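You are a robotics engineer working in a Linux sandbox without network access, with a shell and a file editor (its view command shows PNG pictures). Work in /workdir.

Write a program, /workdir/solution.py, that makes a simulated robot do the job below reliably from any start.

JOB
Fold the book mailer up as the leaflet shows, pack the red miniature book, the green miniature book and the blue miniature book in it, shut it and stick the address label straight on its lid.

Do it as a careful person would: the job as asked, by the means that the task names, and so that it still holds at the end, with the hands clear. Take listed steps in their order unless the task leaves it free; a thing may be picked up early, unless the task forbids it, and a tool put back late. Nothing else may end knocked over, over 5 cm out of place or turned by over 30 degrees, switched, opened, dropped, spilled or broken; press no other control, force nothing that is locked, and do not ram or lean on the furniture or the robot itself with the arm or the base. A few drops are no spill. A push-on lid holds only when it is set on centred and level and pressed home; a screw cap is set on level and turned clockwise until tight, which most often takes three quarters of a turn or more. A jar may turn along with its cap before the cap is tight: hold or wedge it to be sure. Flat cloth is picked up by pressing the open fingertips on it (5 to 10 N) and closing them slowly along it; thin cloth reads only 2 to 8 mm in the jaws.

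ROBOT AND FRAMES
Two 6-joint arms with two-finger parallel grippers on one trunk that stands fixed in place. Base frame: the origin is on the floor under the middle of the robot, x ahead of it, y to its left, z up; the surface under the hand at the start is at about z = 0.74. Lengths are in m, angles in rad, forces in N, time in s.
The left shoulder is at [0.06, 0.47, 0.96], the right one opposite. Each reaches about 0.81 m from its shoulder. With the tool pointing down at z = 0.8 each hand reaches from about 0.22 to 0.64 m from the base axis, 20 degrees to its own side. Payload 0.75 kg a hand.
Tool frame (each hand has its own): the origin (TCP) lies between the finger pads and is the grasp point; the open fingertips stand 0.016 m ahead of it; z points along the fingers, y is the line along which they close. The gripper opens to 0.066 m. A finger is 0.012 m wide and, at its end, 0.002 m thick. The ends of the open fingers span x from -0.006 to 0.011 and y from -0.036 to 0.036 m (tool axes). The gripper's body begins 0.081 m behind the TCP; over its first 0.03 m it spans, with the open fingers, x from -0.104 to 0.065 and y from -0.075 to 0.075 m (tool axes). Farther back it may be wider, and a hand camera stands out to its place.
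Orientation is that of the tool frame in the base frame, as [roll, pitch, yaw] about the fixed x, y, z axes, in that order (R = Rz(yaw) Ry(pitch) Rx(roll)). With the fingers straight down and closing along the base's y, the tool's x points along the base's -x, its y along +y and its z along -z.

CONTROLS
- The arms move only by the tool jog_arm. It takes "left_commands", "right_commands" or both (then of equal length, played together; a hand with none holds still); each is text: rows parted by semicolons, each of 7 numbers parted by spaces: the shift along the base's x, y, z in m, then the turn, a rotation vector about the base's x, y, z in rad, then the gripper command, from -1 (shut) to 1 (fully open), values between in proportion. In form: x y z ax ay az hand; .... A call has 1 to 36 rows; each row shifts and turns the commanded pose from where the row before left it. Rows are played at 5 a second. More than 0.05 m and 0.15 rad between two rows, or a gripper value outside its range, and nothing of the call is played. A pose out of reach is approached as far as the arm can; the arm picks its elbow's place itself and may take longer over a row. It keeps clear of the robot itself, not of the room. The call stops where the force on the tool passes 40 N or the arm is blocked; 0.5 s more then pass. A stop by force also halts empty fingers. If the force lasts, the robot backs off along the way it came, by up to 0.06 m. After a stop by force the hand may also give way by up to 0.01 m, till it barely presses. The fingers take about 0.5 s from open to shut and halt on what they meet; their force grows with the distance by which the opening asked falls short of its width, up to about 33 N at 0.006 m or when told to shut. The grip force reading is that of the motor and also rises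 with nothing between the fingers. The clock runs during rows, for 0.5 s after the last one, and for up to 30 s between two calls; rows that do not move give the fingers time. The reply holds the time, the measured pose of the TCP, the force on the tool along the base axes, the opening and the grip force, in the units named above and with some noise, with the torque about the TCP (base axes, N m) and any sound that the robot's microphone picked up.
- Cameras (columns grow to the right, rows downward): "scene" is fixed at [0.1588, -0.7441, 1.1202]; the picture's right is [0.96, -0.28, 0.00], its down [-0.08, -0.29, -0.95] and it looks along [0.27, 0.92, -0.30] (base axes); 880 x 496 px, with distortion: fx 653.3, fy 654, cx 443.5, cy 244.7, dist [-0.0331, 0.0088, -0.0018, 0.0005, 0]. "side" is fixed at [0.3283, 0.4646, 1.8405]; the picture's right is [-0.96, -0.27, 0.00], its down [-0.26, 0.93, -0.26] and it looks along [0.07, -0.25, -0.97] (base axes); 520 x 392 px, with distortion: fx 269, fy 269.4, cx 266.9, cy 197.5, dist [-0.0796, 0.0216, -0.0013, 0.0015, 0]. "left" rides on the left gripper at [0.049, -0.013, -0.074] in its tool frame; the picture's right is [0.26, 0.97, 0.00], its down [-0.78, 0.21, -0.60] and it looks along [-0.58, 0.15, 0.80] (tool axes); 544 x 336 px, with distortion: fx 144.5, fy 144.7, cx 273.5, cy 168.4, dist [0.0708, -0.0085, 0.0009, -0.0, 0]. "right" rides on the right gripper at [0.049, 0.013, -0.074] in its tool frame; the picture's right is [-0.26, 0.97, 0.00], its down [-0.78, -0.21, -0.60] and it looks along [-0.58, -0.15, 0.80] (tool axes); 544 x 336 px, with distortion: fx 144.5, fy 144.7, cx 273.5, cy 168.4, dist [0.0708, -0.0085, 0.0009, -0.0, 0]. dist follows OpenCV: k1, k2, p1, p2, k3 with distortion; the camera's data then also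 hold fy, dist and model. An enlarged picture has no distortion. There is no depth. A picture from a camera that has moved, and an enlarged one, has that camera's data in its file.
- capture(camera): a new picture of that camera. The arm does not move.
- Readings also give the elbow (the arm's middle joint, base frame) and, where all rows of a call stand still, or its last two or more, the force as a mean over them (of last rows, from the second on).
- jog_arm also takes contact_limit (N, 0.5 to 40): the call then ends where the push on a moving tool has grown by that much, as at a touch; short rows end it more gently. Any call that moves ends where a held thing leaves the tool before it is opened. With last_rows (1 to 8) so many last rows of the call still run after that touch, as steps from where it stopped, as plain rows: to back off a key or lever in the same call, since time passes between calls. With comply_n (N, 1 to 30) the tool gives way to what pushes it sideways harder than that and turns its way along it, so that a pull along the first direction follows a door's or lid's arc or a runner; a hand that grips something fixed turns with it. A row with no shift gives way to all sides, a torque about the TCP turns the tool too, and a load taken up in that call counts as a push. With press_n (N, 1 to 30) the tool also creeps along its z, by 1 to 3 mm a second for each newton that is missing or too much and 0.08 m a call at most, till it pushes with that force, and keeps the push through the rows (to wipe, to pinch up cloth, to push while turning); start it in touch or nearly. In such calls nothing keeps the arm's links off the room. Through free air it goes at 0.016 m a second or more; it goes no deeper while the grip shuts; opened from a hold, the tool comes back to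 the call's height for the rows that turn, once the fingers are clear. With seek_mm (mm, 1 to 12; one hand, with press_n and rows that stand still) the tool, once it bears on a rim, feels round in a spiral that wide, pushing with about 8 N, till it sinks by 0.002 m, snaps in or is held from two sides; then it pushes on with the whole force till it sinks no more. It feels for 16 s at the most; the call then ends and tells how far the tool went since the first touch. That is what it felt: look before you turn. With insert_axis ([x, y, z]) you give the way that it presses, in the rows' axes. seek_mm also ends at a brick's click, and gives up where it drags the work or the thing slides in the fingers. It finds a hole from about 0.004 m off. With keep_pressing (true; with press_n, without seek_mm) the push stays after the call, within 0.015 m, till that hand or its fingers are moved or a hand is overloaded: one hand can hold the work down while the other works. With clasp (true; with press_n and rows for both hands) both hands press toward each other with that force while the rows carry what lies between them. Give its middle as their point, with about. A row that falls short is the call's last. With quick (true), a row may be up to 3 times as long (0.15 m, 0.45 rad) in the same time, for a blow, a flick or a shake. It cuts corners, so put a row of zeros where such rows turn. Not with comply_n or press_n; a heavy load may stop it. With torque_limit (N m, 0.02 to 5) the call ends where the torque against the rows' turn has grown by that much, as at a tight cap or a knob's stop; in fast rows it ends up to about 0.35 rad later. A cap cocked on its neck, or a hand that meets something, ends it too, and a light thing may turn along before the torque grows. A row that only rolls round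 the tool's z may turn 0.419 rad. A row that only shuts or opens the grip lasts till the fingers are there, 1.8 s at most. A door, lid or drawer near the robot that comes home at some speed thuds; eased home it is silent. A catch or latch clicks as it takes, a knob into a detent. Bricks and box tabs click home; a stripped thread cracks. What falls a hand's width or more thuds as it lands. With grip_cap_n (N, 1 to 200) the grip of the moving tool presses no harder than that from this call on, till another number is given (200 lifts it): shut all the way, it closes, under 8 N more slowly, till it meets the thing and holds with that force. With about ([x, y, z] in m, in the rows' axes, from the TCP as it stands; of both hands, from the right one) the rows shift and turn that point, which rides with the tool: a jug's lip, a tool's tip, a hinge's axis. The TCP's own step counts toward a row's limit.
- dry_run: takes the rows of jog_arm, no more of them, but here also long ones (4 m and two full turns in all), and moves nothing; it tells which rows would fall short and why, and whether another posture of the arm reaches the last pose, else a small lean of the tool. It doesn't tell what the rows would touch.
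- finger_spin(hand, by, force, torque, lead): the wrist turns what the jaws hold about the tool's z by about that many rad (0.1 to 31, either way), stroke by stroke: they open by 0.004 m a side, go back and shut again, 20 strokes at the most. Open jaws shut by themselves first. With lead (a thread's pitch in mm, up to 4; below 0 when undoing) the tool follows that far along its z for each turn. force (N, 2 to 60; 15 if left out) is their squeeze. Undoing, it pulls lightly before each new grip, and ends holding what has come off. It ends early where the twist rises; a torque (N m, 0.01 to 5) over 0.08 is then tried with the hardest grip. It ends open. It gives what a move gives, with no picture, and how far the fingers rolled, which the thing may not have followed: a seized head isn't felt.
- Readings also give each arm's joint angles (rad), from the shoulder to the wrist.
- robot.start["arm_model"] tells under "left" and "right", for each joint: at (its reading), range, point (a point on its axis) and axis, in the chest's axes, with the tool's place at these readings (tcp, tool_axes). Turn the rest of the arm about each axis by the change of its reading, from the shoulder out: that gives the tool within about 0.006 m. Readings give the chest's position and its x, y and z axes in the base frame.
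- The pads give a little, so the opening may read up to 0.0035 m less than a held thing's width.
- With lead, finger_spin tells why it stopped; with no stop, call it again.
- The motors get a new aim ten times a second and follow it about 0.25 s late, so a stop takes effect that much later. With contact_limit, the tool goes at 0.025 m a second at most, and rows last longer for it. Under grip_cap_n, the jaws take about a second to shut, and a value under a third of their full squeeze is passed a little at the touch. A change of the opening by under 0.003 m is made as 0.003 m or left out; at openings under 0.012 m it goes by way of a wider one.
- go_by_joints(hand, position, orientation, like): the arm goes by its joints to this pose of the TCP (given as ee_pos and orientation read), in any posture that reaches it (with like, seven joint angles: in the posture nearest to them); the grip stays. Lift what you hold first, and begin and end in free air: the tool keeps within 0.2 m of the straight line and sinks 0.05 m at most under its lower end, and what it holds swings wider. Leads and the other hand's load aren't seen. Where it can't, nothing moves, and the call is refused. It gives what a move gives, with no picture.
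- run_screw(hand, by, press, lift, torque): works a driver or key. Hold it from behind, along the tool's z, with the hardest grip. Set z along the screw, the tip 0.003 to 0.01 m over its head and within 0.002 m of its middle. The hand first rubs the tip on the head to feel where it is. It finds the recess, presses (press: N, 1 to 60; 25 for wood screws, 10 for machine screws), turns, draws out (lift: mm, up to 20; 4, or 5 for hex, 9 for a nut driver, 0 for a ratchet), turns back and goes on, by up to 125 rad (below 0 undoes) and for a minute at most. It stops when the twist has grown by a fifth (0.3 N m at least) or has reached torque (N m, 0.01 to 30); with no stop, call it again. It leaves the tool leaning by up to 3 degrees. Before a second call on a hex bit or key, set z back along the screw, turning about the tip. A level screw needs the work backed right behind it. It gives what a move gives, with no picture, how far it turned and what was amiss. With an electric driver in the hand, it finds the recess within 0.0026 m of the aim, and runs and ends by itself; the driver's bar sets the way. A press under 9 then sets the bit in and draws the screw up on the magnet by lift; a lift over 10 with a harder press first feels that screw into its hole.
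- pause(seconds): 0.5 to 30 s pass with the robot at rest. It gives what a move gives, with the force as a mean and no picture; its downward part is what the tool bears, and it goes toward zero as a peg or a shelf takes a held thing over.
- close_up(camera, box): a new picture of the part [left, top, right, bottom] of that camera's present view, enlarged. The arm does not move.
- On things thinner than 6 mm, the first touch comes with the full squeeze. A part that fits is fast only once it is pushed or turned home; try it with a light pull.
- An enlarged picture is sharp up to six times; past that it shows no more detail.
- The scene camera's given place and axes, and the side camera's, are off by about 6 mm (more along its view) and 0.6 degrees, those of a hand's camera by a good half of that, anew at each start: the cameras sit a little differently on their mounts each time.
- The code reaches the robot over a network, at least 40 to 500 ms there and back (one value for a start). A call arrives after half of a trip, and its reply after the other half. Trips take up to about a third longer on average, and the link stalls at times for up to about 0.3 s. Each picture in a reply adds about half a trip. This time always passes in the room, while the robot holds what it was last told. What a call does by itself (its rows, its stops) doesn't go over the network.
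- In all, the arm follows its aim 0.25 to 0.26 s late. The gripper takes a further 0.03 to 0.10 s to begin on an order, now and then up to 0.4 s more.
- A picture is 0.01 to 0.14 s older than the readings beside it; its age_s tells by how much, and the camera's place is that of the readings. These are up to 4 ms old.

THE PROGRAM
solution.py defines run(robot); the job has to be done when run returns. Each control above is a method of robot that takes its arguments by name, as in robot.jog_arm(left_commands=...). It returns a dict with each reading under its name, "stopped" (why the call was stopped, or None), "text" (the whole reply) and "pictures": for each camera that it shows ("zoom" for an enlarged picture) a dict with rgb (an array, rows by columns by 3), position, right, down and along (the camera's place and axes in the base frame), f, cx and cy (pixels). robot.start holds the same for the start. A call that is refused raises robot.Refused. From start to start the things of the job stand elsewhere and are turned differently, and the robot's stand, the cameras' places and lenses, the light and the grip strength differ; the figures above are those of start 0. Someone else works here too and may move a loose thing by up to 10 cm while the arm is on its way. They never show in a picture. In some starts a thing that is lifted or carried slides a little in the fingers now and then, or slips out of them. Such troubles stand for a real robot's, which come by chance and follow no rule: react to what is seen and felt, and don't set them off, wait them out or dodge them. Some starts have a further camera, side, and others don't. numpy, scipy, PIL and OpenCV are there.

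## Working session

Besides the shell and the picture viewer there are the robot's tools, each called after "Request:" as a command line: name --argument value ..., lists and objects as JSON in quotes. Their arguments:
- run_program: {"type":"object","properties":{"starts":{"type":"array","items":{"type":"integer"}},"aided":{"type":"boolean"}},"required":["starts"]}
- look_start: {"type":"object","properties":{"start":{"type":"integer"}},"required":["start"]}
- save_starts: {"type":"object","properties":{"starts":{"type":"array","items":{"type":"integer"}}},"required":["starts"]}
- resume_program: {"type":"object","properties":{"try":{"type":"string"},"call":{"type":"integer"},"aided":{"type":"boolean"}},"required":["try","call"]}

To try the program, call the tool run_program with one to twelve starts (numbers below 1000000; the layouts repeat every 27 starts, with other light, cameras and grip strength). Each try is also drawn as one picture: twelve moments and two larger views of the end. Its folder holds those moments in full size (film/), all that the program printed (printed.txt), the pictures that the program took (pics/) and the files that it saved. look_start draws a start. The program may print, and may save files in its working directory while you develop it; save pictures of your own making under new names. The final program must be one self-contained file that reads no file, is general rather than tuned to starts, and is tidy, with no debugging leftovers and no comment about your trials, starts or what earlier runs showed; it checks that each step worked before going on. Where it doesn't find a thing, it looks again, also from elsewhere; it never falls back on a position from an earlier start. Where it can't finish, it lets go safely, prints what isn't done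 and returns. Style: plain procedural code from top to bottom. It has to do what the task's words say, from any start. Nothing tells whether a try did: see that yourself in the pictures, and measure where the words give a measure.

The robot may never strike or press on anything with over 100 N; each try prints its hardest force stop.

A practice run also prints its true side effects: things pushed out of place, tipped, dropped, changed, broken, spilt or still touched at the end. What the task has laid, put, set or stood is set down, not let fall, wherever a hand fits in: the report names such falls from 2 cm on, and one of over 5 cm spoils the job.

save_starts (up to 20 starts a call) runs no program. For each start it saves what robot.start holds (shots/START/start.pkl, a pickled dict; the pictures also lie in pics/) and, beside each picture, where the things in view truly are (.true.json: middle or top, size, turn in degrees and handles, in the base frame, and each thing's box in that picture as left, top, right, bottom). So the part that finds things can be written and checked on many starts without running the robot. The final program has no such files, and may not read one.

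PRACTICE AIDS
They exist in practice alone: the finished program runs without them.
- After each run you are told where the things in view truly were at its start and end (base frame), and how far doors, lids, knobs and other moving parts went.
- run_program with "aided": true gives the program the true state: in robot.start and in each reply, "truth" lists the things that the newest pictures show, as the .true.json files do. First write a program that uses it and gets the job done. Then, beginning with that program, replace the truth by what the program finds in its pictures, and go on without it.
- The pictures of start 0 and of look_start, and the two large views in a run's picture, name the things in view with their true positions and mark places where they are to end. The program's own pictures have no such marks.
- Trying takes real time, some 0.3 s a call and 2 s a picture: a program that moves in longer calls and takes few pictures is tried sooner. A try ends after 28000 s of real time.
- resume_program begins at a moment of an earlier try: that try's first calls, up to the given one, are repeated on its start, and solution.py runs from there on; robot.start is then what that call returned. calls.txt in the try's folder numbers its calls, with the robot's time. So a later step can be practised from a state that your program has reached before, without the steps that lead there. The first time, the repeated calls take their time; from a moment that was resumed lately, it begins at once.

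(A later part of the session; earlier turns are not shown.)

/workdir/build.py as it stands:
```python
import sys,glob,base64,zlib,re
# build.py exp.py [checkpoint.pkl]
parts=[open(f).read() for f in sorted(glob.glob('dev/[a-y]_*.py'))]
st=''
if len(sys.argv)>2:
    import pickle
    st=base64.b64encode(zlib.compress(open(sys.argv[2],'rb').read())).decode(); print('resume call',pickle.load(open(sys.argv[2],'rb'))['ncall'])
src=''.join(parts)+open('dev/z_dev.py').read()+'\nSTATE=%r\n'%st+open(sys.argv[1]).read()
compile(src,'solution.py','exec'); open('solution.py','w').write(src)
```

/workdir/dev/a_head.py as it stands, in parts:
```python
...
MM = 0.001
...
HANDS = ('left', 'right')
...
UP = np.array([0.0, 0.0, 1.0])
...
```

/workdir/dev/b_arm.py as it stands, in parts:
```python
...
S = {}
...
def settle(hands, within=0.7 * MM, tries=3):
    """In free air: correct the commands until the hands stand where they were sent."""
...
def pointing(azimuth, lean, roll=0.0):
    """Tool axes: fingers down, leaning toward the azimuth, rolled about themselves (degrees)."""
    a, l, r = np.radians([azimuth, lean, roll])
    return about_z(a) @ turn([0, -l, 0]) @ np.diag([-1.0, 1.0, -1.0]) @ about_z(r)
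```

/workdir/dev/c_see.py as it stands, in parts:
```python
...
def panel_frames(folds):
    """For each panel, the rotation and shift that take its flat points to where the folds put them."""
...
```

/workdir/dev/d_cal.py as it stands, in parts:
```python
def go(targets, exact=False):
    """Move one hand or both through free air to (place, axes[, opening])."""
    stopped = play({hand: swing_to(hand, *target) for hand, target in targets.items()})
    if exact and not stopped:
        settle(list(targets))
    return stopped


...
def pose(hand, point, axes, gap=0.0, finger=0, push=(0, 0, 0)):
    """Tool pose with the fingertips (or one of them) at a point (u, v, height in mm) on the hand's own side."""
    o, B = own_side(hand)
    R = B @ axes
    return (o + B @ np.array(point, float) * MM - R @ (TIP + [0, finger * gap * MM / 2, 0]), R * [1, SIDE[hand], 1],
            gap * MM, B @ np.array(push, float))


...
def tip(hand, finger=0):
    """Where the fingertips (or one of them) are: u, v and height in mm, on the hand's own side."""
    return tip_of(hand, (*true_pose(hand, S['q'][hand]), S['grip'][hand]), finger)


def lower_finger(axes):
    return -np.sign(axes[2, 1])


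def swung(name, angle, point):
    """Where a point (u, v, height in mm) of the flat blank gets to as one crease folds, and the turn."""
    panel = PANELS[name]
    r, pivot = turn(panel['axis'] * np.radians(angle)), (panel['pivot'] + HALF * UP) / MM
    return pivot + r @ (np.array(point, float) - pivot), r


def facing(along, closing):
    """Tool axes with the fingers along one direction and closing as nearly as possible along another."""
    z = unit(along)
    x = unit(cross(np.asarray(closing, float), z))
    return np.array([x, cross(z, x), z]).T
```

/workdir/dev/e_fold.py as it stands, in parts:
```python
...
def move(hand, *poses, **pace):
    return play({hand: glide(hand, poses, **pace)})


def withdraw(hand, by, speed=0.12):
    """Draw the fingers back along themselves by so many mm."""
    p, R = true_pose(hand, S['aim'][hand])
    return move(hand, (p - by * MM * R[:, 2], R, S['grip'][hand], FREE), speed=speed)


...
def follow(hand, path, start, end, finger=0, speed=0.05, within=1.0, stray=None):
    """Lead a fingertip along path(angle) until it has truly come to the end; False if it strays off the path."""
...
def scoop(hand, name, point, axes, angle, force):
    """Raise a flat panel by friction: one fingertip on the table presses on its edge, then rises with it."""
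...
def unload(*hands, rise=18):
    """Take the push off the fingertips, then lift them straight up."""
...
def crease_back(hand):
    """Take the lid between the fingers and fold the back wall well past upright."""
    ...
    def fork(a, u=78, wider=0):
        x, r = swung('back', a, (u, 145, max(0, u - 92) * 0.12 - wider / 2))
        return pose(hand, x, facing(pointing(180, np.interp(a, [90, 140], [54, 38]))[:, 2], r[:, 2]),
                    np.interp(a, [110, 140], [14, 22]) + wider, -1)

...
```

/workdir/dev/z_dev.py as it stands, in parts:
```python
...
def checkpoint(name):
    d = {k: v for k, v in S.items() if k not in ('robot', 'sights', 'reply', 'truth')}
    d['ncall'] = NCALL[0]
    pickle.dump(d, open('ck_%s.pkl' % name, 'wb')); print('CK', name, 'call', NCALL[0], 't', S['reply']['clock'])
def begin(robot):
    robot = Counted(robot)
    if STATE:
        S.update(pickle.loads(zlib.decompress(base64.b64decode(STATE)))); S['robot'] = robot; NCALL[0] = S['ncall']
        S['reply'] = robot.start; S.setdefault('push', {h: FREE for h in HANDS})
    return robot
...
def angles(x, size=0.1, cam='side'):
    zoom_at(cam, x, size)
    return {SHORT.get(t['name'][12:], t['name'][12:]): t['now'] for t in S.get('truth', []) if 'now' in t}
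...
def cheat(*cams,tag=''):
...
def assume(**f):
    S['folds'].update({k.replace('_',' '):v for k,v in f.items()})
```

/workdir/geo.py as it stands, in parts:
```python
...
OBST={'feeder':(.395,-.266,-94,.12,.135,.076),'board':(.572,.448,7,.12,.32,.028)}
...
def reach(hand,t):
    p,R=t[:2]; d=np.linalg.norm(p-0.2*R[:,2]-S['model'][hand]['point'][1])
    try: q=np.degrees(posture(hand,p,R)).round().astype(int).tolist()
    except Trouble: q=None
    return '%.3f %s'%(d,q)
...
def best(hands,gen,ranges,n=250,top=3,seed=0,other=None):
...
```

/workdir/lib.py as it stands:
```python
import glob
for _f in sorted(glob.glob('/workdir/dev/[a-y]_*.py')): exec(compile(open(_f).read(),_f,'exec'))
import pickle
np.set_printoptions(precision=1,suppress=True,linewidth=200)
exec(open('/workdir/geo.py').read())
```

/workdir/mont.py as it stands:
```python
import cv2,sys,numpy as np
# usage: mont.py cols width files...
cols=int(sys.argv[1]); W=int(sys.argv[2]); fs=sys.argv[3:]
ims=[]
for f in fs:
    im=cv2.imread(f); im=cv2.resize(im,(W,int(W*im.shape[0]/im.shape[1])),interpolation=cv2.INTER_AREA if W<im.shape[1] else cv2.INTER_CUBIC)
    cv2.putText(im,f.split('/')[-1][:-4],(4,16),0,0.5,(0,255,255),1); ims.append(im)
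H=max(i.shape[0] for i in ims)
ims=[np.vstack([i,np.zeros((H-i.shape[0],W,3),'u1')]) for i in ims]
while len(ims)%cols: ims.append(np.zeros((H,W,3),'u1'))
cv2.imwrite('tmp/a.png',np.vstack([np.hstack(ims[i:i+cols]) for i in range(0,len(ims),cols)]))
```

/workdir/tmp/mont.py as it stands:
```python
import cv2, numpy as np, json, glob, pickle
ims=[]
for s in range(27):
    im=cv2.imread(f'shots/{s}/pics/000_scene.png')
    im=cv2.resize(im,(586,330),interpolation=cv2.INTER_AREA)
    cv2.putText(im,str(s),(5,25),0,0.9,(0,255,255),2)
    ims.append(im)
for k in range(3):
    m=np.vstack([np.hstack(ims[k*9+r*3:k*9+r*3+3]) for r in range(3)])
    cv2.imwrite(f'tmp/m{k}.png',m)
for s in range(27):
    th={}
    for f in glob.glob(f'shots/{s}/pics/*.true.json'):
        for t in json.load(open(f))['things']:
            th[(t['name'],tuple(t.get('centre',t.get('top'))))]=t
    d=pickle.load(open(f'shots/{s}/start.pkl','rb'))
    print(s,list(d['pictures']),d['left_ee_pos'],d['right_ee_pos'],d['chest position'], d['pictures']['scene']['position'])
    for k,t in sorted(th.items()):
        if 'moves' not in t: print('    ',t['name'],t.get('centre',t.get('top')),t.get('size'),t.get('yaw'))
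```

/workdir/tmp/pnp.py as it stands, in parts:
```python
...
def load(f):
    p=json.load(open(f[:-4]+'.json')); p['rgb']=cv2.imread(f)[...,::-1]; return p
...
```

Request:
resume_program --try "034_start15" --call 57 --aided true

```text
start 15: the program crashed; ended at 171 s after 42 calls; force stops 0; side effects: parcel lid is still touched; parcel left inner is still touched; parcel right dust is still touched; picture: runs/035_start15/film.png
truly, at the start (base frame, m): book mailer middle [0.338, 0.037, 0.741], turned -91.0 degrees; miniature book middle [0.586, 0.341, 0.76], turned 4.0 degrees; book mailer inside top [0.342, 0.036, 0.743], turned -91.0 degrees; miniature book middle [0.572, 0.448, 0.76], turned 7.0 degrees; miniature book middle [0.559, 0.555, 0.76], turned 10.0 degrees; address label middle [0.358, -0.263, 0.815], turned -94.0 degrees; book mailer back wall middle [0.422, 0.036, 0.741], turned to -0.0 degrees (shut 90.0, open 0.0); book mailer right outer wall middle [0.337, -0.098, 0.741], turned to -0.0 degrees (shut 90.0, open 0.0); book mailer front wall middle [0.256, 0.037, 0.741], turned to 0.0 degrees (shut 90.0, open 0.0); book mailer right back ear middle [0.419, -0.087, 0.741], turned to 0.0 degrees (shut 90.0, open 0.0); book mailer right front ear middle [0.256, -0.085, 0.741], turned to -0.0 degrees (shut 90.0, open 0.0); book mailer right wall top middle [0.337, -0.133, 0.741], turned to -0.0 degrees (shut 90.0, open 0.0); book mailer lid middle [0.503, 0.035, 0.741], turned to -0.0 degrees (shut 90.0, open 0.0); book mailer right inner wall middle [0.336, -0.167, 0.741], turned to -0.0 degrees (shut 90.0, open 0.0); book mailer right lid wing middle [0.502, -0.08, 0.741], turned to 0.0 degrees (shut 90.0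, open 0.0); book mailer left outer wall middle [0.34, 0.172, 0.741], turned to -0.0 degrees (shut 90.0, open 0.0)
truly, at the end (base frame, m): book mailer middle [0.422, 0.038, 0.741], turned -95.0 degrees; miniature book middle [0.586, 0.341, 0.76], turned 4.0 degrees; book mailer inside top [0.426, 0.038, 0.743], turned -95.0 degrees; miniature book middle [0.572, 0.448, 0.76], turned 7.0 degrees; miniature book middle [0.559, 0.555, 0.76], turned 10.0 degrees; address label middle [0.358, -0.263, 0.815], turned -94.0 degrees; book mailer left inner wall middle [0.439, 0.241, 0.741], turned to 0.4 degrees (shut 90.0, open 0.0); book mailer right lid wing middle [0.373, -0.069, 0.811], turned to -34.0 degrees (shut 90.0, open 0.0); book mailer left wall top middle [0.436, 0.207, 0.741], turned to -0.4 degrees (shut 90.0, open 0.0); book mailer right front ear middle [0.351, -0.078, 0.77], turned to -13.3 degrees (shut 90.0, open 0.0); book mailer right back ear middle [0.442, -0.086, 0.763], turned to -11.2 degrees (shut 90.0, open 0.0); book mailer left outer wall middle [0.433, 0.173, 0.742], turned to 0.0 degrees (shut 90.0, open 0.0); book mailer right outer wall middle [0.411, -0.096, 0.742], turned to 0.0 degrees (shut 90.0, open 0.0); book mailer left back ear middle [0.462, 0.157, 0.763], turned to -11.2 degrees (shut 90.0, open 0.0); book mailer right wall top middle [0.408, -0.131, 0.742], turned to 0.1 degrees (shut 90.0, open 0.0); book mailer lid middle [0.377, 0.042, 0.799], turned to 14.1 degrees (shut 90.0, open 0.0)
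truly, parts that move: book mailer back wall turns from 90 (shut) to 0 (open) degrees: -0 at the start, -0 to 37 on the way, 36.9 at the end; book mailer right outer wall turns from 90 (shut) to 0 (open) degrees: -0 at the start, -0 to 1.1 on the way, 0 at the end; book mailer front wall turns from 90 (shut) to 0 (open) degrees: 0 at the start, 0 to 148.6 on the way, 83 at the end; book mailer right back ear turns from 90 (shut) to 0 (open) degrees: 0 at the start, -11.2 to 0 on the way, -11.2 at the end; book mailer right front ear turns from 90 (shut) to 0 (open) degrees: -0 at the start, -33.1 to -0 on the way, -13.3 at the end; book mailer right wall top turns from 90 (shut) to 0 (open) degrees: -0 at the start, -0 to 0.1 on the way, 0.1 at the end; book mailer lid turns from 90 (shut) to 0 (open) degrees: -0 at the start, -0 to 14.9 on the way, 14.1 at the end; book mailer right inner wall turns from 90 (shut) to 0 (open) degrees: -0 at the start, -0 to -0 on the way, -0 at the end
    hold [6.2, 5.7, 18.6]
  held B=34 F=15 RW=10 | [425.3  39.2 -92.9] [-2.9 -2.5  3.6]
  up B=34 F=102 RW=10 | [426.   39.2 -93.4]
    hold [-2.7, -1.2, 18.4]
  held B=34 F=52 RW=10 | [425.6  38.6 -93.3] [-2.6 -2.5  3.1]
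  over B=34 F=149 LFE=-33 RFE=-33 RW=10 | [426.4  38.3 -93.6] [ 3.6  7.  -7.4]
  front B=34 F=83 LFE=-13 RFE=-13 RW=10 | [426.3  38.4 -93.6]
CK front call 84 t 135.9
    hold [4.0, -2.1, 28.5]
  held B=34 F=83 LFE=-13 RFE=-13 RW=10 | [426.4  38.4 -93.5] [ 0.  -0.1 -0.3]
Traceback (most recent call last):
  File "solution.py", line 897, in run
    crease_back('right'); checkpoint('walls')
    ~~~~~~~~~~~^^^^^^^^^
  File "solution.py", line 793, in crease_back
    follow(hand, fork, back, 152, -1, speed=0.08)
    ~~~~~~^^^^^^^^^^^^^^^^^^^^^^^^^^^^^^^^^^^^^^^
  File "solution.py", line 650, in follow
    if move(hand, *[path(a) for a in steps], speed=speed):
       ~~~~^^^^^^^^^^^^^^^^^^^^^^^^^^^^^^^^^^^^^^^^^^^^^^
  File "solution.py", line 626, in move
    return play({hand: glide(hand, poses, **pace)})
                       ~~~~~^^^^^^^^^^^^^^^^^^^^^
  File "solution.py", line 237, in glide
    raise Trouble('the %s hand cannot reach %s' % (hand, np.round(p, 3)))
<run_path>.Trouble: the right hand cannot reach [ 0.4 -0.1  0.8]
```

```bash
cd /workdir && python3 - <<'EOF'
s=open('dev/e_fold.py').read()
s=s.replace("""        x, r = swung('back', a, (u, 145, max(0, u - 92) * 0.12 - wider / 2))
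        return""","""        x = swung('back', a, (u, 145, max(0, u - 92) * 0.12 - wider / 2))[0]
        r = swung('back', min(a, 142), x)[1]
        return""")
open('dev/e_fold.py','w').write(s)
EOF
cat > tmp/s7.py <<'EOF'
exec(open('lib.py').read())
S.update(pickle.load(open('runs/008_start15/ck_cal.pkl','rb')))
S['box']=np.array([.425,.035,np.radians(-90)])
OBST.pop('feeder')
import sys
BASE={'front':82,'back':80,'lid':5}
def hgen(h,u,v,az,lean,roll):
    return [(pose(h,(u,v,3),pointing(az,lean,roll)),dict(BASE,front=a,back=b),0,[]) for a,b in ((92,92),)]
wall=sys.argv[1]
if wall=='hold':
    for u in (30,60): best(HANDS,lambda h,*x:hgen(h,u,*x),[(-15,10),(110,200),(10,45),(-100,180)],n=200,top=3)
    sys.exit()
s=1 if wall=='back' else -1; ear='right %s ear'%wall
def at(a,e,r,sv,off):
    R,t=panel_frames({wall:a,ear:e})[ear]; return (R@np.array([100+r,s*(51.5+sv),-off])*MM+t)/MM+[0,0,1.5]
def gen(h,a0,l0,r0,a1,l1,r1):
    out=[]
    for a,e,f,off,touch in ((78,-12,0,20,0),(85,10,0,6,1),(85,70,.45,4,1),(78,148,1,4,1)):
        A=pointing(a0+f*(a1-a0),l0+f*(l1-l0),r0+f*(r1-r0)); F={**BASE,wall:a,ear:e}
        if s>0: F['right front ear']=-13
        else: F['right back ear']=82
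        out.append((pose(h,at(a,e,36,20,off),A),F,0,[ear] if touch else []))
    return out
best(HANDS,gen,[(170,220),(35,55),(-100,100),(100,180),(15,45),(-100,100)] if s>0 else [(90,200),(5,40),(-100,100),(100,200),(5,40),(-100,100)],n=300)
EOF
(python3 tmp/s7.py back > tmp/o1 &  python3 tmp/s7.py front > tmp/o2; wait; python3 tmp/s7.py hold); cat tmp/o1 tmp/o2
cat > exp/e18.py <<'EOF'
def run(robot):
    robot=begin(robot)
    crease_back('right'); checkpoint('walls')
EOF
python3 build.py exp/e18.py runs/035_start15/ck_front.pkl && python3 mock.py -q
```

```text
0 r cam/lid @0 [-1, 154, 18, -96]
0 r cam/lid @0 [-2, 152, 16, -100]
0 r cam/lid @0 [-2, 152, 16, -100]
0 r cam/right wing @0 [-1, 154, 18, -96]
0 l f-16/front @0 [-2, 152, 16, -100]
0 l f-16/front @0 [-2, 152, 16, -100]
5 r f13/right back ear @0 [206, 51, 41, 107, 28, -73]
4 r f12/right back ear @0 [208, 49, 46, 110, 29, -62]
4 r f13/right back ear @0 [205, 51, 37, 102, 30, -70]
1 r f14/front @3 [96, 27, -20, 131, 14, 38]
0 l f13/left front ear @0 [99, 27, -25, 127, 14, 37]
0 l f-15/front @2 [100, 31, -14, 127, 12, 35]
resume call 84
time 31.799999999999997
```

Request:
resume_program --try "035_start15" --call 84 --aided true

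```text
start 15: the program ran to its end; ended at 181 s after 21 calls; force stops 0; side effects: parcel left inner is still touched; picture: runs/036_start15/film.png
truly, at the start (base frame, m): book mailer middle [0.338, 0.037, 0.741], turned -91.0 degrees; miniature book middle [0.586, 0.341, 0.76], turned 4.0 degrees; book mailer inside top [0.342, 0.036, 0.743], turned -91.0 degrees; miniature book middle [0.572, 0.448, 0.76], turned 7.0 degrees; miniature book middle [0.559, 0.555, 0.76], turned 10.0 degrees; address label middle [0.358, -0.263, 0.815], turned -94.0 degrees; book mailer back wall middle [0.422, 0.036, 0.741], turned to -0.0 degrees (shut 90.0, open 0.0); book mailer right outer wall middle [0.337, -0.098, 0.741], turned to -0.0 degrees (shut 90.0, open 0.0); book mailer front wall middle [0.256, 0.037, 0.741], turned to 0.0 degrees (shut 90.0, open 0.0); book mailer right back ear middle [0.419, -0.087, 0.741], turned to 0.0 degrees (shut 90.0, open 0.0); book mailer right front ear middle [0.256, -0.085, 0.741], turned to -0.0 degrees (shut 90.0, open 0.0); book mailer right wall top middle [0.337, -0.133, 0.741], turned to -0.0 degrees (shut 90.0, open 0.0); book mailer lid middle [0.503, 0.035, 0.741], turned to -0.0 degrees (shut 90.0, open 0.0); book mailer right inner wall middle [0.336, -0.167, 0.741], turned to -0.0 degrees (shut 90.0, open 0.0); book mailer right lid wing middle [0.502, -0.08, 0.741], turned to 0.0 degrees (shut 90.0, open 0.0); book mailer left outer wall middle [0.34, 0.172, 0.741], turned to -0.0 degrees (shut 90.0, open 0.0)
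truly, at the end (base frame, m): book mailer middle [0.42, 0.038, 0.742], turned -95.0 degrees; miniature book middle [0.586, 0.341, 0.76], turned 4.0 degrees; book mailer inside top [0.424, 0.038, 0.743], turned -95.0 degrees; miniature book middle [0.572, 0.448, 0.76], turned 7.0 degrees; miniature book middle [0.559, 0.555, 0.76], turned 10.0 degrees; address label middle [0.358, -0.263, 0.815], turned -94.0 degrees; book mailer left inner wall middle [0.439, 0.241, 0.741], turned to 0.4 degrees (shut 90.0, open 0.0); book mailer left wall top middle [0.436, 0.207, 0.741], turned to -0.4 degrees (shut 90.0, open 0.0); book mailer right lid wing middle [0.481, -0.082, 0.853], turned to -17.4 degrees (shut 90.0, open 0.0); book mailer left outer wall middle [0.432, 0.172, 0.742], turned to 0.0 degrees (shut 90.0, open 0.0); book mailer right back ear middle [0.468, -0.089, 0.771], turned to -13.5 degrees (shut 90.0, open 0.0); book mailer left back ear middle [0.491, 0.154, 0.771], turned to -13.5 degrees (shut 90.0, open 0.0); book mailer left front ear middle [0.368, 0.165, 0.77], turned to -13.3 degrees (shut 90.0, open 0.0); book mailer right wall top middle [0.404, -0.131, 0.742], turned to 0.1 degrees (shut 90.0, open 0.0); book mailer right inner wall middle [0.401, -0.165, 0.742], turned to -0.0 degrees (shut 90.0, open 0.0); book mailer right outer wall middle [0.407, -0.097, 0.742], turned to 0.0 degrees (shut 90.0, open 0.0)
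truly, parts that move: book mailer back wall turns from 90 (shut) to 0 (open) degrees: -0 at the start, -0 to 37.6 on the way, 37.6 at the end; book mailer right outer wall turns from 90 (shut) to 0 (open) degrees: -0 at the start, -0 to 1.1 on the way, 0 at the end; book mailer front wall turns from 90 (shut) to 0 (open) degrees: 0 at the start, 0 to 148.6 on the way, 79.5 at the end; book mailer right back ear turns from 90 (shut) to 0 (open) degrees: 0 at the start, -30.8 to 0 on the way, -13.5 at the end; book mailer right front ear turns from 90 (shut) to 0 (open) degrees: -0 at the start, -33.1 to -0 on the way, -13.3 at the end; book mailer right wall top turns from 90 (shut) to 0 (open) degrees: -0 at the start, -0 to 0.1 on the way, 0.1 at the end; book mailer lid turns from 90 (shut) to 0 (open) degrees: -0 at the start, -0 to 2.5 on the way, 1.5 at the end; book mailer right inner wall turns from 90 (shut) to 0 (open) degrees: -0 at the start, -0 to -0 on the way, -0 at the end
    hold [4.1, -0.7, 27.2]
  held B=34 F=83 LFE=-13 RFE=-13 RW=10 | [426.4  38.4 -93.5] [ 0.6 -0.7  0.8]
  over B=150 F=80 LBE=-31 LFE=-13 RBE=-31 RFE=-13 RW=-49 | [424.4  38.4 -94.1] [-11.6   3.1 -17.6]
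  back B=84 F=76 LBE=-14 LFE=-13 L=-2 RBE=-14 RFE=-13 RW=-17 | [419.9  37.9 -95.3]
CK walls call 105 t 180.3
```

```bash
cd /workdir && cat > dev/f_side.py <<'EOF'


def steady_front(hand, u=55, force=10):
    """Pinch the front wall upright and press the mailer onto the table with it."""
    axes = facing(pointing(180, 10)[:, 2], (0, -1, 0))
    top = swung('front', S['folds']['front'], (u, -114, 0))[0][1]
    go({hand: pose(hand, (u, top, 85), axes, 44)[:3]}, True)
    move(hand, pose(hand, (u, top, 55), axes, 44), pose(hand, (u, -51.5, 34), axes, 44), speed=0.08)
    move(hand, *[pose(hand, (u, -51.5, 34), axes, gap) for gap in (25, 8, 0, 0, 0)])
    move(hand, pose(hand, (u, -51.5, 34), axes, 0, push=(0, 0, -force)))


def blend(first, last, part):
    return pointing(*(np.array(first) + np.clip(part, 0, 1) * (np.array(last) - np.array(first))))


def fold_ear(hand, wall, first, last):
    """Sweep one ear round with the shut fingers, far enough for it to stay square to its wall."""
    ear, way = 'right %s ear' % wall, 1 if wall == 'back' else -1
    upright = S['folds'][wall]

    def path(a, off=4, rise=0):
        R, t = panel_frames({wall: upright, ear: a})[ear]
        x = R @ [135, way * 71.5, -off] + t / MM + [0, 0, 1.5 + rise]
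        return pose(hand, x, blend(first, last, (a - 10) / 130))

    start = path(-13, 25)
    go({hand: (start[0] - 0.05 * start[1][:, 2], *start[1:3])}, True)
    move(hand, start, path(-5, 10), speed=0.08)
    follow(hand, path, 10, 145, speed=0.06, within=5)
    cheat(tag='over')
    move(hand, path(125, 8), path(125, 25), path(125, 25, 60), speed=0.08)


def roll_flap(hand):
    """Raise a side flap, roll its inner wall over the ears and pinch it home."""
    v, steep = -25, pointing(180, 14, -90)
    outer = lower_finger(steep)

    def at(u, height, lean, gap, finger):
        return pose(hand, (u, v, height), pointing(180, lean, -90), gap, finger)

    def on_inner(raised, bend, d):
        R, t = panel_frames({'right outer': raised, 'right top': min(bend, 90), 'right inner': max(0, bend - 90)})['right inner']
        return (R @ [173.1 + d, 0, -2] + t / MM + 1.5 * UP)[[0, 2]]

    go({hand: at(242, 60, 14, 36, outer)[:3]})
    move(hand, at(242, 12, 14, 36, outer), speed=0.1)
    settle([hand])
    ok, path = scoop(hand, 'right outer', (234.2, v), steep, 28, 4)
    cheat(tag='scooped')
    move(hand, path(28, 0, 12), at(250, 30, 27, 66, outer), at(244, 5, 27, 66, outer), speed=0.05)
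    cheat(tag='let go')
    move(hand, at(222, 4, 27, 66, outer), *[at(*on_inner(a, 0, np.interp(a, [10, 40], [46, 36])), 27, 66, outer) for a in range(10, 91, 10)],
         *[at(*on_inner(90, b, 36), 27, 66, outer) for b in (20, 40, 60)], speed=0.07)
    cheat(tag='bent')
    checkpoint('bent')
    here = on_inner(90, 60, 40)
    move(hand, *[at(*here, 27, gap, outer) for gap in np.linspace(66, 0, 7)])
    move(hand, *[at(*here, 27, gap, -outer) for gap in np.linspace(0, 66, 7)])
    cheat(tag='swapped')
    for bends in ((75, 90), (105, 120, 135, 150), (160, 168), (174, 180)):
        rows = []
        for b in bends:
            lean = np.interp(b, [60, 90, 120, 150, 180], [27, 22, 18, 12, 4])
            u, height = on_inner(90, b, 45)
            rows.append(at(u, height, lean, min(66, (np.interp(b, [90, 150], [110, 105.5]) - u) / np.cos(np.radians(lean))), -outer))
        move(hand, *rows, speed=0.04)
        cheat(tag=str(b)); print('     gap', S['reply'][hand + '_finger_gap'], S['grip'][hand], tip(hand, -outer))
    move(hand, *[at(100, 19, 4, 3, 0)] * 4)
    cheat(tag='pinched'); print('     gap', S['reply'][hand + '_finger_gap'])
    move(hand, *[at(100, 19, 4, 30, 0)] * 3, at(100, 85, 4, 30, 0), speed=0.08)
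    cheat(tag='rolled')
EOF
cat > exp/e19.py <<'EOF'
def run(robot):
    robot=begin(robot)
    unload('left',rise=80)
    go({'right':pose('right',(170,-30,120),pointing(170,20,0))[:3]})
    steady_front('right'); cheat(tag='pinched'); print(S['reply']['right_finger_gap'],S['reply']['right_finger_force'])
    fold_ear('left','back',(206,51,41),(107,28,-73)); cheat(tag='back ear')
    fold_ear('left','front',(96,27,-20),(131,14,38)); cheat(tag='front ear'); checkpoint('ears')
    roll_flap('left'); checkpoint('left')
EOF
python3 build.py exp/e19.py runs/036_start15/ck_walls.pkl && python3 mock.py -q
```

```text
resume call 105
8 follow:650 24 jump left -33 ; wrist left 3 ; hands -17 l mount-mount
9 fold_ear:830 8 wrist left 7 ; hands -17 l mount-mount
10 fold_ear:826 12 hands -3 r mount-mount
12 follow:650 24 hands -9 l plate-mount
13 fold_ear:830 7 hands -6 l plate-mount
14 roll_flap:845 27 hands 6 l rail-mount
time 46.60000000000001Traceback (most recent call last):
  File "solution.py", line 846, in roll_flap
    move(hand, at(242, 12, 14, 36, outer), speed=0.1)
    ~~~~^^^^^^^^^^^^^^^^^^^^^^^^^^^^^^^^^^^^^^^^^^^^^
  File "solution.py", line 626, in move
    return play({hand: glide(hand, poses, **pace)})
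                       ~~~~~^^^^^^^^^^^^^^^^^^^^^
  File "solution.py", line 237, in glide
    raise Trouble('the %s hand cannot reach %s' % (hand, np.round(p, 3)))
sol.Trouble: the left hand cannot reach [0.4 0.3 0.8]
```

```bash
cd /workdir && sed -i 's/\[:, 2\], (0, -1, 0))/[:, 2], (0, 1, 0))/' dev/f_side.py && cat > tmp/s8.py <<'EOF'
exec(open('lib.py').read())
S.update(pickle.load(open('runs/036_start15/ck_walls.pkl','rb')))
print(np.degrees(S['model']['left']['range']).round().tolist())
for h in HANDS:
  for roll in (-90,90):
    for u,hh,l in ((242,12,14),(244,5,27),(105,100,27),(94,19,4)):
        A=pointing(180,l,roll); print(h,roll,A[:,0].round(1),u,reach(h,pose(h,(u,-25,hh),A,36,lower_finger(A))))
EOF
python3 tmp/s8.py
```

```text
[[-175.0, 175.0], [-104.0, 70.0], [2.0, 178.0], [-175.0, 175.0], [-105.0, 126.0], [-175.0, 175.0]]
left -90 [ 0.  1. -0.] 242 0.389 None
left -90 [ 0.  1. -0.] 244 0.377 [16, 29, 116, 47, 36, 158]
left -90 [ 0.  1. -0.] 105 0.433 [35, 23, 102, 35, 44, -168]
left -90 [ 0.  1. -0.] 94 0.480 [45, 39, 88, 6, 48, -139]
left 90 [-0. -1. -0.] 242 0.396 [22, 28, 111, 24, 36, 5]
left 90 [-0. -1. -0.] 244 0.384 [15, 30, 114, 46, 37, -21]
left 90 [-0. -1. -0.] 105 0.439 [34, 24, 100, 35, 45, 12]
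left 90 [-0. -1. -0.] 94 0.486 [44, 40, 86, 6, 49, 41]
right -90 [ 0.  1. -0.] 242 0.386 [37, 28, 112, 19, 33, -155]
right -90 [ 0.  1. -0.] 244 0.354 [31, 28, 119, 54, 27, 167]
right -90 [ 0.  1. -0.] 105 0.458 [45, 28, 93, 26, 41, -148]
right -90 [ 0.  1. -0.] 94 0.530 [52, 48, 69, 2, 60, -125]
right 90 [-0. -1. -0.] 242 0.391 [36, 29, 110, 19, 34, 25]
right 90 [-0. -1. -0.] 244 0.360 [31, 28, 118, 53, 28, -12]
right 90 [-0. -1. -0.] 105 0.463 [45, 29, 91, 26, 42, 32]
right 90 [-0. -1. -0.] 94 0.534 [51, 49, 67, 2, 61, 54]
```

```bash
cd /workdir && python3 - <<'EOF'
s=open('dev/f_side.py').read()
s=s.replace('''def blend(first, last, part):
    return pointing(*(np.array(first) + np.clip(part, 0, 1) * (np.array(last) - np.array(first))))
''','''def blend(x, marks, leans):
    """Tool axes between those given as (azimuth, lean, roll) at the marks."""
    return pointing(*[np.interp(x, marks, column) for column in np.transpose(leans)])
''')
s=s.replace("def fold_ear(hand, wall, first, last):","def fold_ear(hand, wall, leans):").replace("blend(first, last, (a - 10) / 130)","blend(a, [10, 75, 135], leans)")
a=s.index('def roll_flap')
s=s[:a]+'''def on_inner(raised, bend, d):
    """Place (u, height) on the outside of the inner wall, d mm from its crease."""
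    R, t = panel_frames({'right outer': raised, 'right top': min(bend, 90), 'right inner': max(0, bend - 90)})['right inner']
    return (R @ [173.1 + d, 0, -2] + t / MM + 1.5 * UP)[[0, 2]]


def raise_flap(hand):
    """Get a finger under a side flap, stand it up and break its upper crease."""
    v, steep = -25, pointing(180, 14, 90)
    outer = lower_finger(steep)

    def at(u, height, lean=28, gap=66):
        return pose(hand, (u, v, height), pointing(180, lean, 90), gap, outer)

    go({hand: at(242, 90, 14, 36)[:3]})
    go({hand: at(242, 12, 14, 36)[:3]}, True)
    ok, path = scoop(hand, 'right outer', (234.2, v), steep, 28, 4)
    cheat(tag='scooped')
    move(hand, path(28, 0, 12), at(250, 30), at(244, 5), speed=0.05)
    cheat(tag='let go')
    move(hand, at(222, 4), *[at(*on_inner(a, 0, np.interp(a, [10, 40], [46, 36]))) for a in range(10, 91, 10)],
         *[at(*on_inner(90, b, 36), 28 + b / 8) for b in (20, 40, 60, 75)], speed=0.08)
    cheat(tag='bent')
    move(hand, at(*on_inner(90, 40, 40), 33), at(140, 112), at(175, 125), speed=0.1)


def roll_flap(hand):
    """Roll the inner wall over the ears with one finger while the other backs the outer wall, and pinch it home."""
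    v = -22
    inner = -lower_finger(pointing(180, 10, -90))

    def at(u, height, lean, gap, finger=inner):
        return pose(hand, (u, v, height), pointing(180, lean, -90 + np.interp(u, [70, 190], [0, 15]) * (height > 70)), gap, finger)

    go({hand: at(185, 140, 8, 10)[:3]})
    move(hand, at(185, 88, 8, 10), at(140, 104, 10, 35), at(*on_inner(90, 20, 45), 14, 60), at(*on_inner(90, 45, 45), 18, 66),
         at(*on_inner(90, 60, 45), 20, 66), speed=0.08)
    cheat(tag='60')
    for bends in ((75, 90), (105, 120, 135, 150), (160, 168), (174, 180)):
        rows = []
        for b in bends:
            lean = np.interp(b, [60, 120, 150, 180], [20, 18, 12, 4])
            u, height = on_inner(90, b, 45)
            rows.append(at(u, height, lean, min(66, (np.interp(b, [90, 150], [112, 105.5]) - u) / np.cos(np.radians(lean)))))
        move(hand, *rows, speed=0.04)
        cheat(tag=str(b)); print('     gap', S['reply'][hand + '_finger_gap'], S['grip'][hand], tip(hand, inner))
    move(hand, *[at(100, 19, 4, 3, 0)] * 4)
    cheat(hand, tag='pinched'); print('     gap', S['reply'][hand + '_finger_gap'])
    move(hand, *[at(100, 19, 4, 30, 0)] * 3, at(100, 69, 4, 30, 0), speed=0.08)
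    withdraw(hand, 20)
    cheat(hand, tag='rolled')
'''
open('dev/f_side.py','w').write(s)
EOF
cat > exp/e19.py <<'EOF'
def run(robot):
    robot=begin(robot)
    unload('left',rise=80)
    go({'right':pose('right',(170,-30,120),pointing(170,20,0))[:3]})
    steady_front('right'); cheat(tag='pinched'); print(S['reply']['right_finger_gap'],S['reply']['right_finger_force'])
    fold_ear('left','back',[(206,51,41),(175,24,0),(110,24,-70)]); assume(left_back_ear=80); cheat(tag='back ear')
    fold_ear('left','front',[(96,27,-20),(110,20,0),(131,14,38)]); assume(left_front_ear=80); cheat(tag='front ear'); checkpoint('ears')
    raise_flap('left'); cheat(tag='raised'); checkpoint('raised')
    roll_flap('left'); checkpoint('left')
EOF
python3 build.py exp/e19.py runs/036_start15/ck_walls.pkl && python3 mock.py -q -v
```

```text
resume call 105
0 unload:683 8  l[27, 24, 100, 11, 50, 103]
1 run:984 8  r[42, 18, 104, 15, 42, -44]
2 steady_front:805 26  r[55, 38, 76, 5, 58, 146]
3 steady_front:806 4  r[54, 44, 75, 6, 53, 144]
4 steady_front:807 5  r[54, 44, 75, 6, 53, 144]
5 steady_front:808 2  r[54, 44, 75, 6, 53, 144]
6 fold_ear:827 25  l[13, 65, 46, 50, 88, -72]
7 fold_ear:828 6  l[17, 61, 61, 52, 78, -78]
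8 follow:650 24 hands -10 r cam-mount; card left 0 left wing l[46, 37, 95, -17, 24, -30]
9 fold_ear:831 8 hands -3 l mount-cam l[42, 24, 104, -4, 26, -43]
10 fold_ear:827 13  l[58, 15, 128, -47, 24, 74]
11 fold_ear:828 6  l[52, 25, 123, -56, 18, 78]
12 follow:650 24  l[46, 32, 100, 2, 31, 43]
13 fold_ear:831 7  l[42, 24, 100, 2, 39, 36]
14 raise_flap:848 7  l[22, 18, 109, 19, 48, 11]
15 raise_flap:849 5  l[22, 28, 111, 24, 36, 5]
16 scoop:670 6  l[24, 30, 111, 24, 34, 5]
17 follow:650 20  l[26, 23, 108, 20, 43, 12]
18 raise_flap:852 9  l[17, 29, 114, 47, 38, -20]
19 raise_flap:854 24 hands 16 r cam-f-10; card left -1 tuck l[36, 29, 99, 52, 40, 1]
20 raise_flap:857 8 hands 19 r cam-f-10 l[26, 17, 105, 35, 50, 6]
21 roll_flap:868 26  l[30, 16, 101, 10, 57, -140]
22 roll_flap:869 13  l[37, 27, 99, 26, 44, -159]
23 roll_flap:878 4  l[38, 31, 98, 25, 41, -158]
24 roll_flap:878 6  l[40, 35, 95, 16, 41, -151]
25 roll_flap:878 2  l[41, 36, 93, 10, 44, -145]
26 roll_flap:878 2  l[42, 37, 92, 6, 46, -142]
27 roll_flap:880 4  l[42, 37, 92, 6, 46, -142]
28 roll_flap:882 7  l[42, 31, 91, 6, 53, -141]
29 withdraw:632 1  l[42, 29, 90, 6, 56, -141]
time 85.99999999999997
```

```bash
cd /workdir && sed -i 's/def steady_front(hand, u=55/def steady_front(hand, u=78/; s/facing(pointing(180, 10)\[:, 2\], (0, 1, 0))/facing(pointing(180, 25)[:, 2], (0, 1, 0))/; s/28 + b \/ 8/28 + b \/ 5/; s/v, steep = -25/v, steep = -28/' dev/f_side.py && sed -i 's/(175,24,0),(110,24,-70)/(175,30,10),(110,26,-70)/' exp/e19.py && python3 build.py exp/e19.py runs/036_start15/ck_walls.pkl && python3 mock.py -q 7 8 19
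```

```text
resume call 105
8 follow:650 24 wrist left 13 ; card left 2 left wing
9 fold_ear:831 8 wrist left 12 
time 85.79999999999995
```

View /workdir/tmp/a.png

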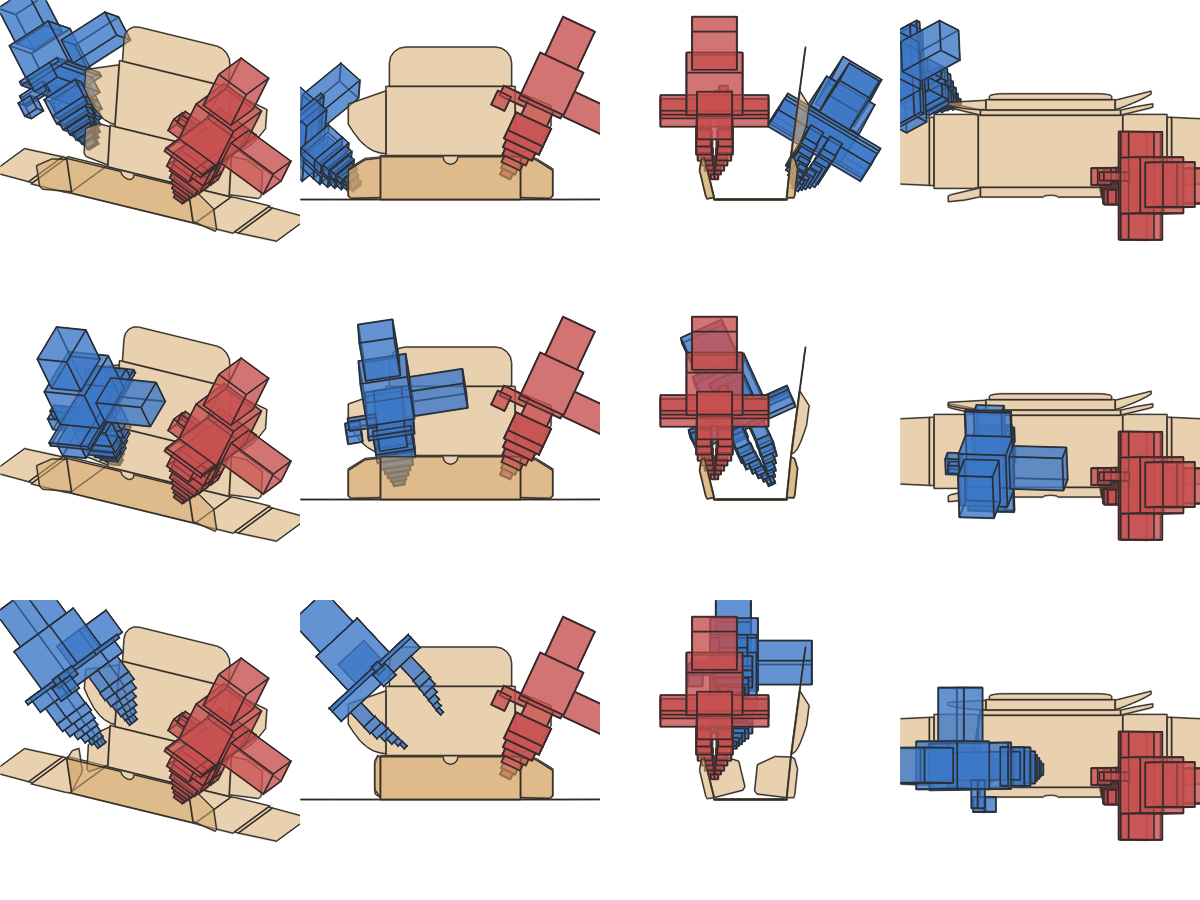

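Request:
resume_program --try "036_start15" --call 105 --aided true

```text
start 15: the program ran to its end; ended at 298 s after 61 calls; force stops 0; side effects: parcel front is still touched; picture: runs/037_start15/film.png
truly, at the start (base frame, m): book mailer middle [0.338, 0.037, 0.741], turned -91.0 degrees; miniature book middle [0.586, 0.341, 0.76], turned 4.0 degrees; book mailer inside top [0.342, 0.036, 0.743], turned -91.0 degrees; miniature book middle [0.572, 0.448, 0.76], turned 7.0 degrees; miniature book middle [0.559, 0.555, 0.76], turned 10.0 degrees; address label middle [0.358, -0.263, 0.815], turned -94.0 degrees; book mailer back wall middle [0.422, 0.036, 0.741], turned to -0.0 degrees (shut 90.0, open 0.0); book mailer right outer wall middle [0.337, -0.098, 0.741], turned to -0.0 degrees (shut 90.0, open 0.0); book mailer front wall middle [0.256, 0.037, 0.741], turned to 0.0 degrees (shut 90.0, open 0.0); book mailer right back ear middle [0.419, -0.087, 0.741], turned to 0.0 degrees (shut 90.0, open 0.0); book mailer right front ear middle [0.256, -0.085, 0.741], turned to -0.0 degrees (shut 90.0, open 0.0); book mailer right wall top middle [0.337, -0.133, 0.741], turned to -0.0 degrees (shut 90.0, open 0.0); book mailer lid middle [0.503, 0.035, 0.741], turned to -0.0 degrees (shut 90.0, open 0.0); book mailer right inner wall middle [0.336, -0.167, 0.741], turned to -0.0 degrees (shut 90.0, open 0.0); book mailer right lid wing middle [0.502, -0.08, 0.741], turned to 0.0 degrees (shut 90.0, open 0.0); book mailer left outer wall middle [0.34, 0.172, 0.741], turned to -0.0 degrees (shut 90.0, open 0.0)
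truly, at the end (base frame, m): book mailer middle [0.43, 0.035, 0.744], turned -96.0 degrees; miniature book middle [0.586, 0.341, 0.76], turned 4.0 degrees; book mailer inside top [0.434, 0.035, 0.745], turned -96.0 degrees; miniature book middle [0.572, 0.448, 0.76], turned 7.0 degrees; miniature book middle [0.559, 0.555, 0.76], turned 10.0 degrees; address label middle [0.358, -0.263, 0.815], turned -94.0 degrees; book mailer right front ear middle [0.362, -0.081, 0.771], turned to -9.4 degrees (shut 90.0, open 0.0); book mailer left inner wall middle [0.442, 0.152, 0.813], turned to 66.6 degrees (shut 90.0, open 0.0); book mailer left wall top middle [0.445, 0.179, 0.797], turned to 39.8 degrees (shut 90.0, open 0.0); book mailer left front ear middle [0.411, 0.137, 0.776], turned to 89.9 degrees (shut 90.0, open 0.0); book mailer right outer wall middle [0.416, -0.099, 0.742], turned to 1.2 degrees (shut 90.0, open 0.0); book mailer front wall middle [0.378, 0.04, 0.775], turned to 89.6 degrees (shut 90.0, open 0.0); book mailer left outer wall middle [0.443, 0.159, 0.77], turned to 47.7 degrees (shut 90.0, open 0.0); book mailer left back ear middle [0.486, 0.138, 0.782], turned to 66.3 degrees (shut 90.0, open 0.0); book mailer left lid wing middle [0.526, 0.134, 0.855], turned to 36.0 degrees (shut 90.0, open 0.0); book mailer right wall top middle [0.412, -0.134, 0.742], turned to 0.1 degrees (shut 90.0, open 0.0)
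truly, parts that move: book mailer back wall turns from 90 (shut) to 0 (open) degrees: -0 at the start, -0 to 70.3 on the way, 65.6 at the end; book mailer right outer wall turns from 90 (shut) to 0 (open) degrees: -0 at the start, -0 to 1.2 on the way, 1.2 at the end; book mailer front wall turns from 90 (shut) to 0 (open) degrees: 0 at the start, 0 to 92.7 on the way, 89.6 at the end; book mailer right back ear turns from 90 (shut) to 0 (open) degrees: 0 at the start, -30.8 to 0 on the way, -12.3 at the end; book mailer right front ear turns from 90 (shut) to 0 (open) degrees: -0 at the start, -13.4 to -0 on the way, -9.4 at the end; book mailer right wall top turns from 90 (shut) to 0 (open) degrees: -0 at the start, -0 to 0.1 on the way, 0.1 at the end; book mailer lid turns from 90 (shut) to 0 (open) degrees: -0 at the start, -0 to 2.5 on the way, 1.5 at the end; book mailer right inner wall turns from 90 (shut) to 0 (open) degrees: -0 at the start, -0 to -0 on the way, -0 at the end
  pinched B=81 F=90 LBE=-14 LFE=-13 RBE=-14 RFE=-13 RW=-17 | [425.1  36.9 -95.4]
0.002 23.0
  over B=70 F=90 LBE=52 LFE=-13 LW=36 RBE=-14 RFE=-9 RW=-17 | [ 433.4   30.9 -100.1]
  back ear B=70 F=90 LBE=52 LFE=-13 LW=36 RBE=-14 RFE=-9 RW=-17 | [432.9  31.2 -99.8]
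  over B=70 F=88 LBE=52 LFE=172 LW=36 RBE=-14 RFE=-9 RW=-17 | [426.9  36.3 -94.7]
  front ear B=70 F=89 LBE=52 LFE=93 LW=36 RBE=-14 RFE=-9 RW=-17 | [426.9  36.5 -94.7]
CK ears call 134 t 242.2
  scooped B=70 F=89 LBE=52 LFE=93 LI=9 LO=19 LT=10 LW=36 RBE=-14 RFE=-9 RW=-17 | [426.9  36.5 -94.7]
  let go B=71 F=89 LBE=52 LFE=93 LO=3 LW=36 RBE=-14 RFE=-9 RW=-17 | [426.9  36.6 -94.8]
  bent B=66 F=89 LBE=90 LFE=93 LI=18 LO=90 LT=56 LW=36 L=-2 RBE=-14 RFE=-9 RW=-17 | [428.4  35.2 -95.6]
  raised B=66 F=89 LBE=90 LFE=93 LI=5 LO=43 LT=27 LW=36 RBE=-13 RFE=-9 RW=-17 | [428.3  35.1 -95.6]
CK raised call 148 t 270.1
  60 B=67 F=89 LBE=89 LFE=93 LI=12 LO=88 LT=50 LW=36 L=-3 RBE=-13 RFE=-9 RW=-17 | [428.5  35.3 -95.7]
  90 B=67 F=89 LBE=89 LFE=93 LI=20 LO=88 LT=74 LW=36 L=-3 RBE=-13 RFE=-9 RW=-17 | [428.4  35.3 -95.7]
     gap 0.0618 0.06398605121179354 [ 50.6 -21.3  66.8]
  150 B=66 F=89 LBE=88 LFE=93 LI=74 LO=88 LT=73 LW=36 L=-3 RBE=-13 RFE=-9 RW=-17 | [428.7  34.9 -95.9]
     gap 0.0346 0.03397447459119485 [ 72.8 -18.6  30.4]
stopped: stopped in row 2 (left hand): the held thing left the tool; the commanded pose is now the measured one
  168 B=66 F=90 LBE=89 LFE=89 LI=97 LO=89 LT=68 LW=36 L=-3 RBE=-13 RFE=-9 RW=-17 | [429.1  34.7 -96.1]
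     gap 0.0203 0.020473763024934973 [ 85.5 -19.1  25.2]
stopped: stopped in row 2 (left hand): the held thing left the tool; the commanded pose is now the measured one
  180 B=66 F=90 LBE=90 LFE=90 LI=113 LO=90 LT=67 LW=36 L=-3 RBE=-13 RFE=-9 RW=-17 | [429.8  34.2 -96.4]
     gap 0.009 0.011026860878892908 [ 94.9 -18.4  25.3]
  pinched B=65 F=90 LBE=90 LFE=90 LI=118 LO=90 LT=61 LW=36 L=-3 RBE=-12 RFE=-9 RW=-17 | [430.4  33.7 -96.3] [ 0.4 -0.2 -6.7]
     gap 0.0089
   misfit 4.735552438781099
  rolled B=68 F=90 LBE=66 LFE=90 LI=67 LO=48 LT=40 LW=36 L=-2 RBE=-12 RFE=-9 RW=-17 | [429.3  34.5 -96. ] [-2.7 -4.1 -0.7]
CK left call 166 t 296.5
```

```bash
cd /workdir
ls runs/037_start15/pics/*.png | tr '\n' ' ' | sed 's/runs.037_start15.pics.//g'; python3 mont.py 2 760 $(ls runs/037_start15/pics/*.png | sed -n '3p' ) $(ls runs/037_start15/pics/*.png | tail -3) 
```

```text
137_zoom.png 149_zoom.png 158_zoom.png 160_zoom.png 169_zoom.png 171_zoom.png 180_zoom.png 183_zoom.png 185_zoom.png 187_zoom.png 191_zoom.png 193_zoom.png 195_zoom.png 197_zoom.png 199_zoom.png 202_zoom.png 203_left.png 206_zoom.png 207_left.png 
```

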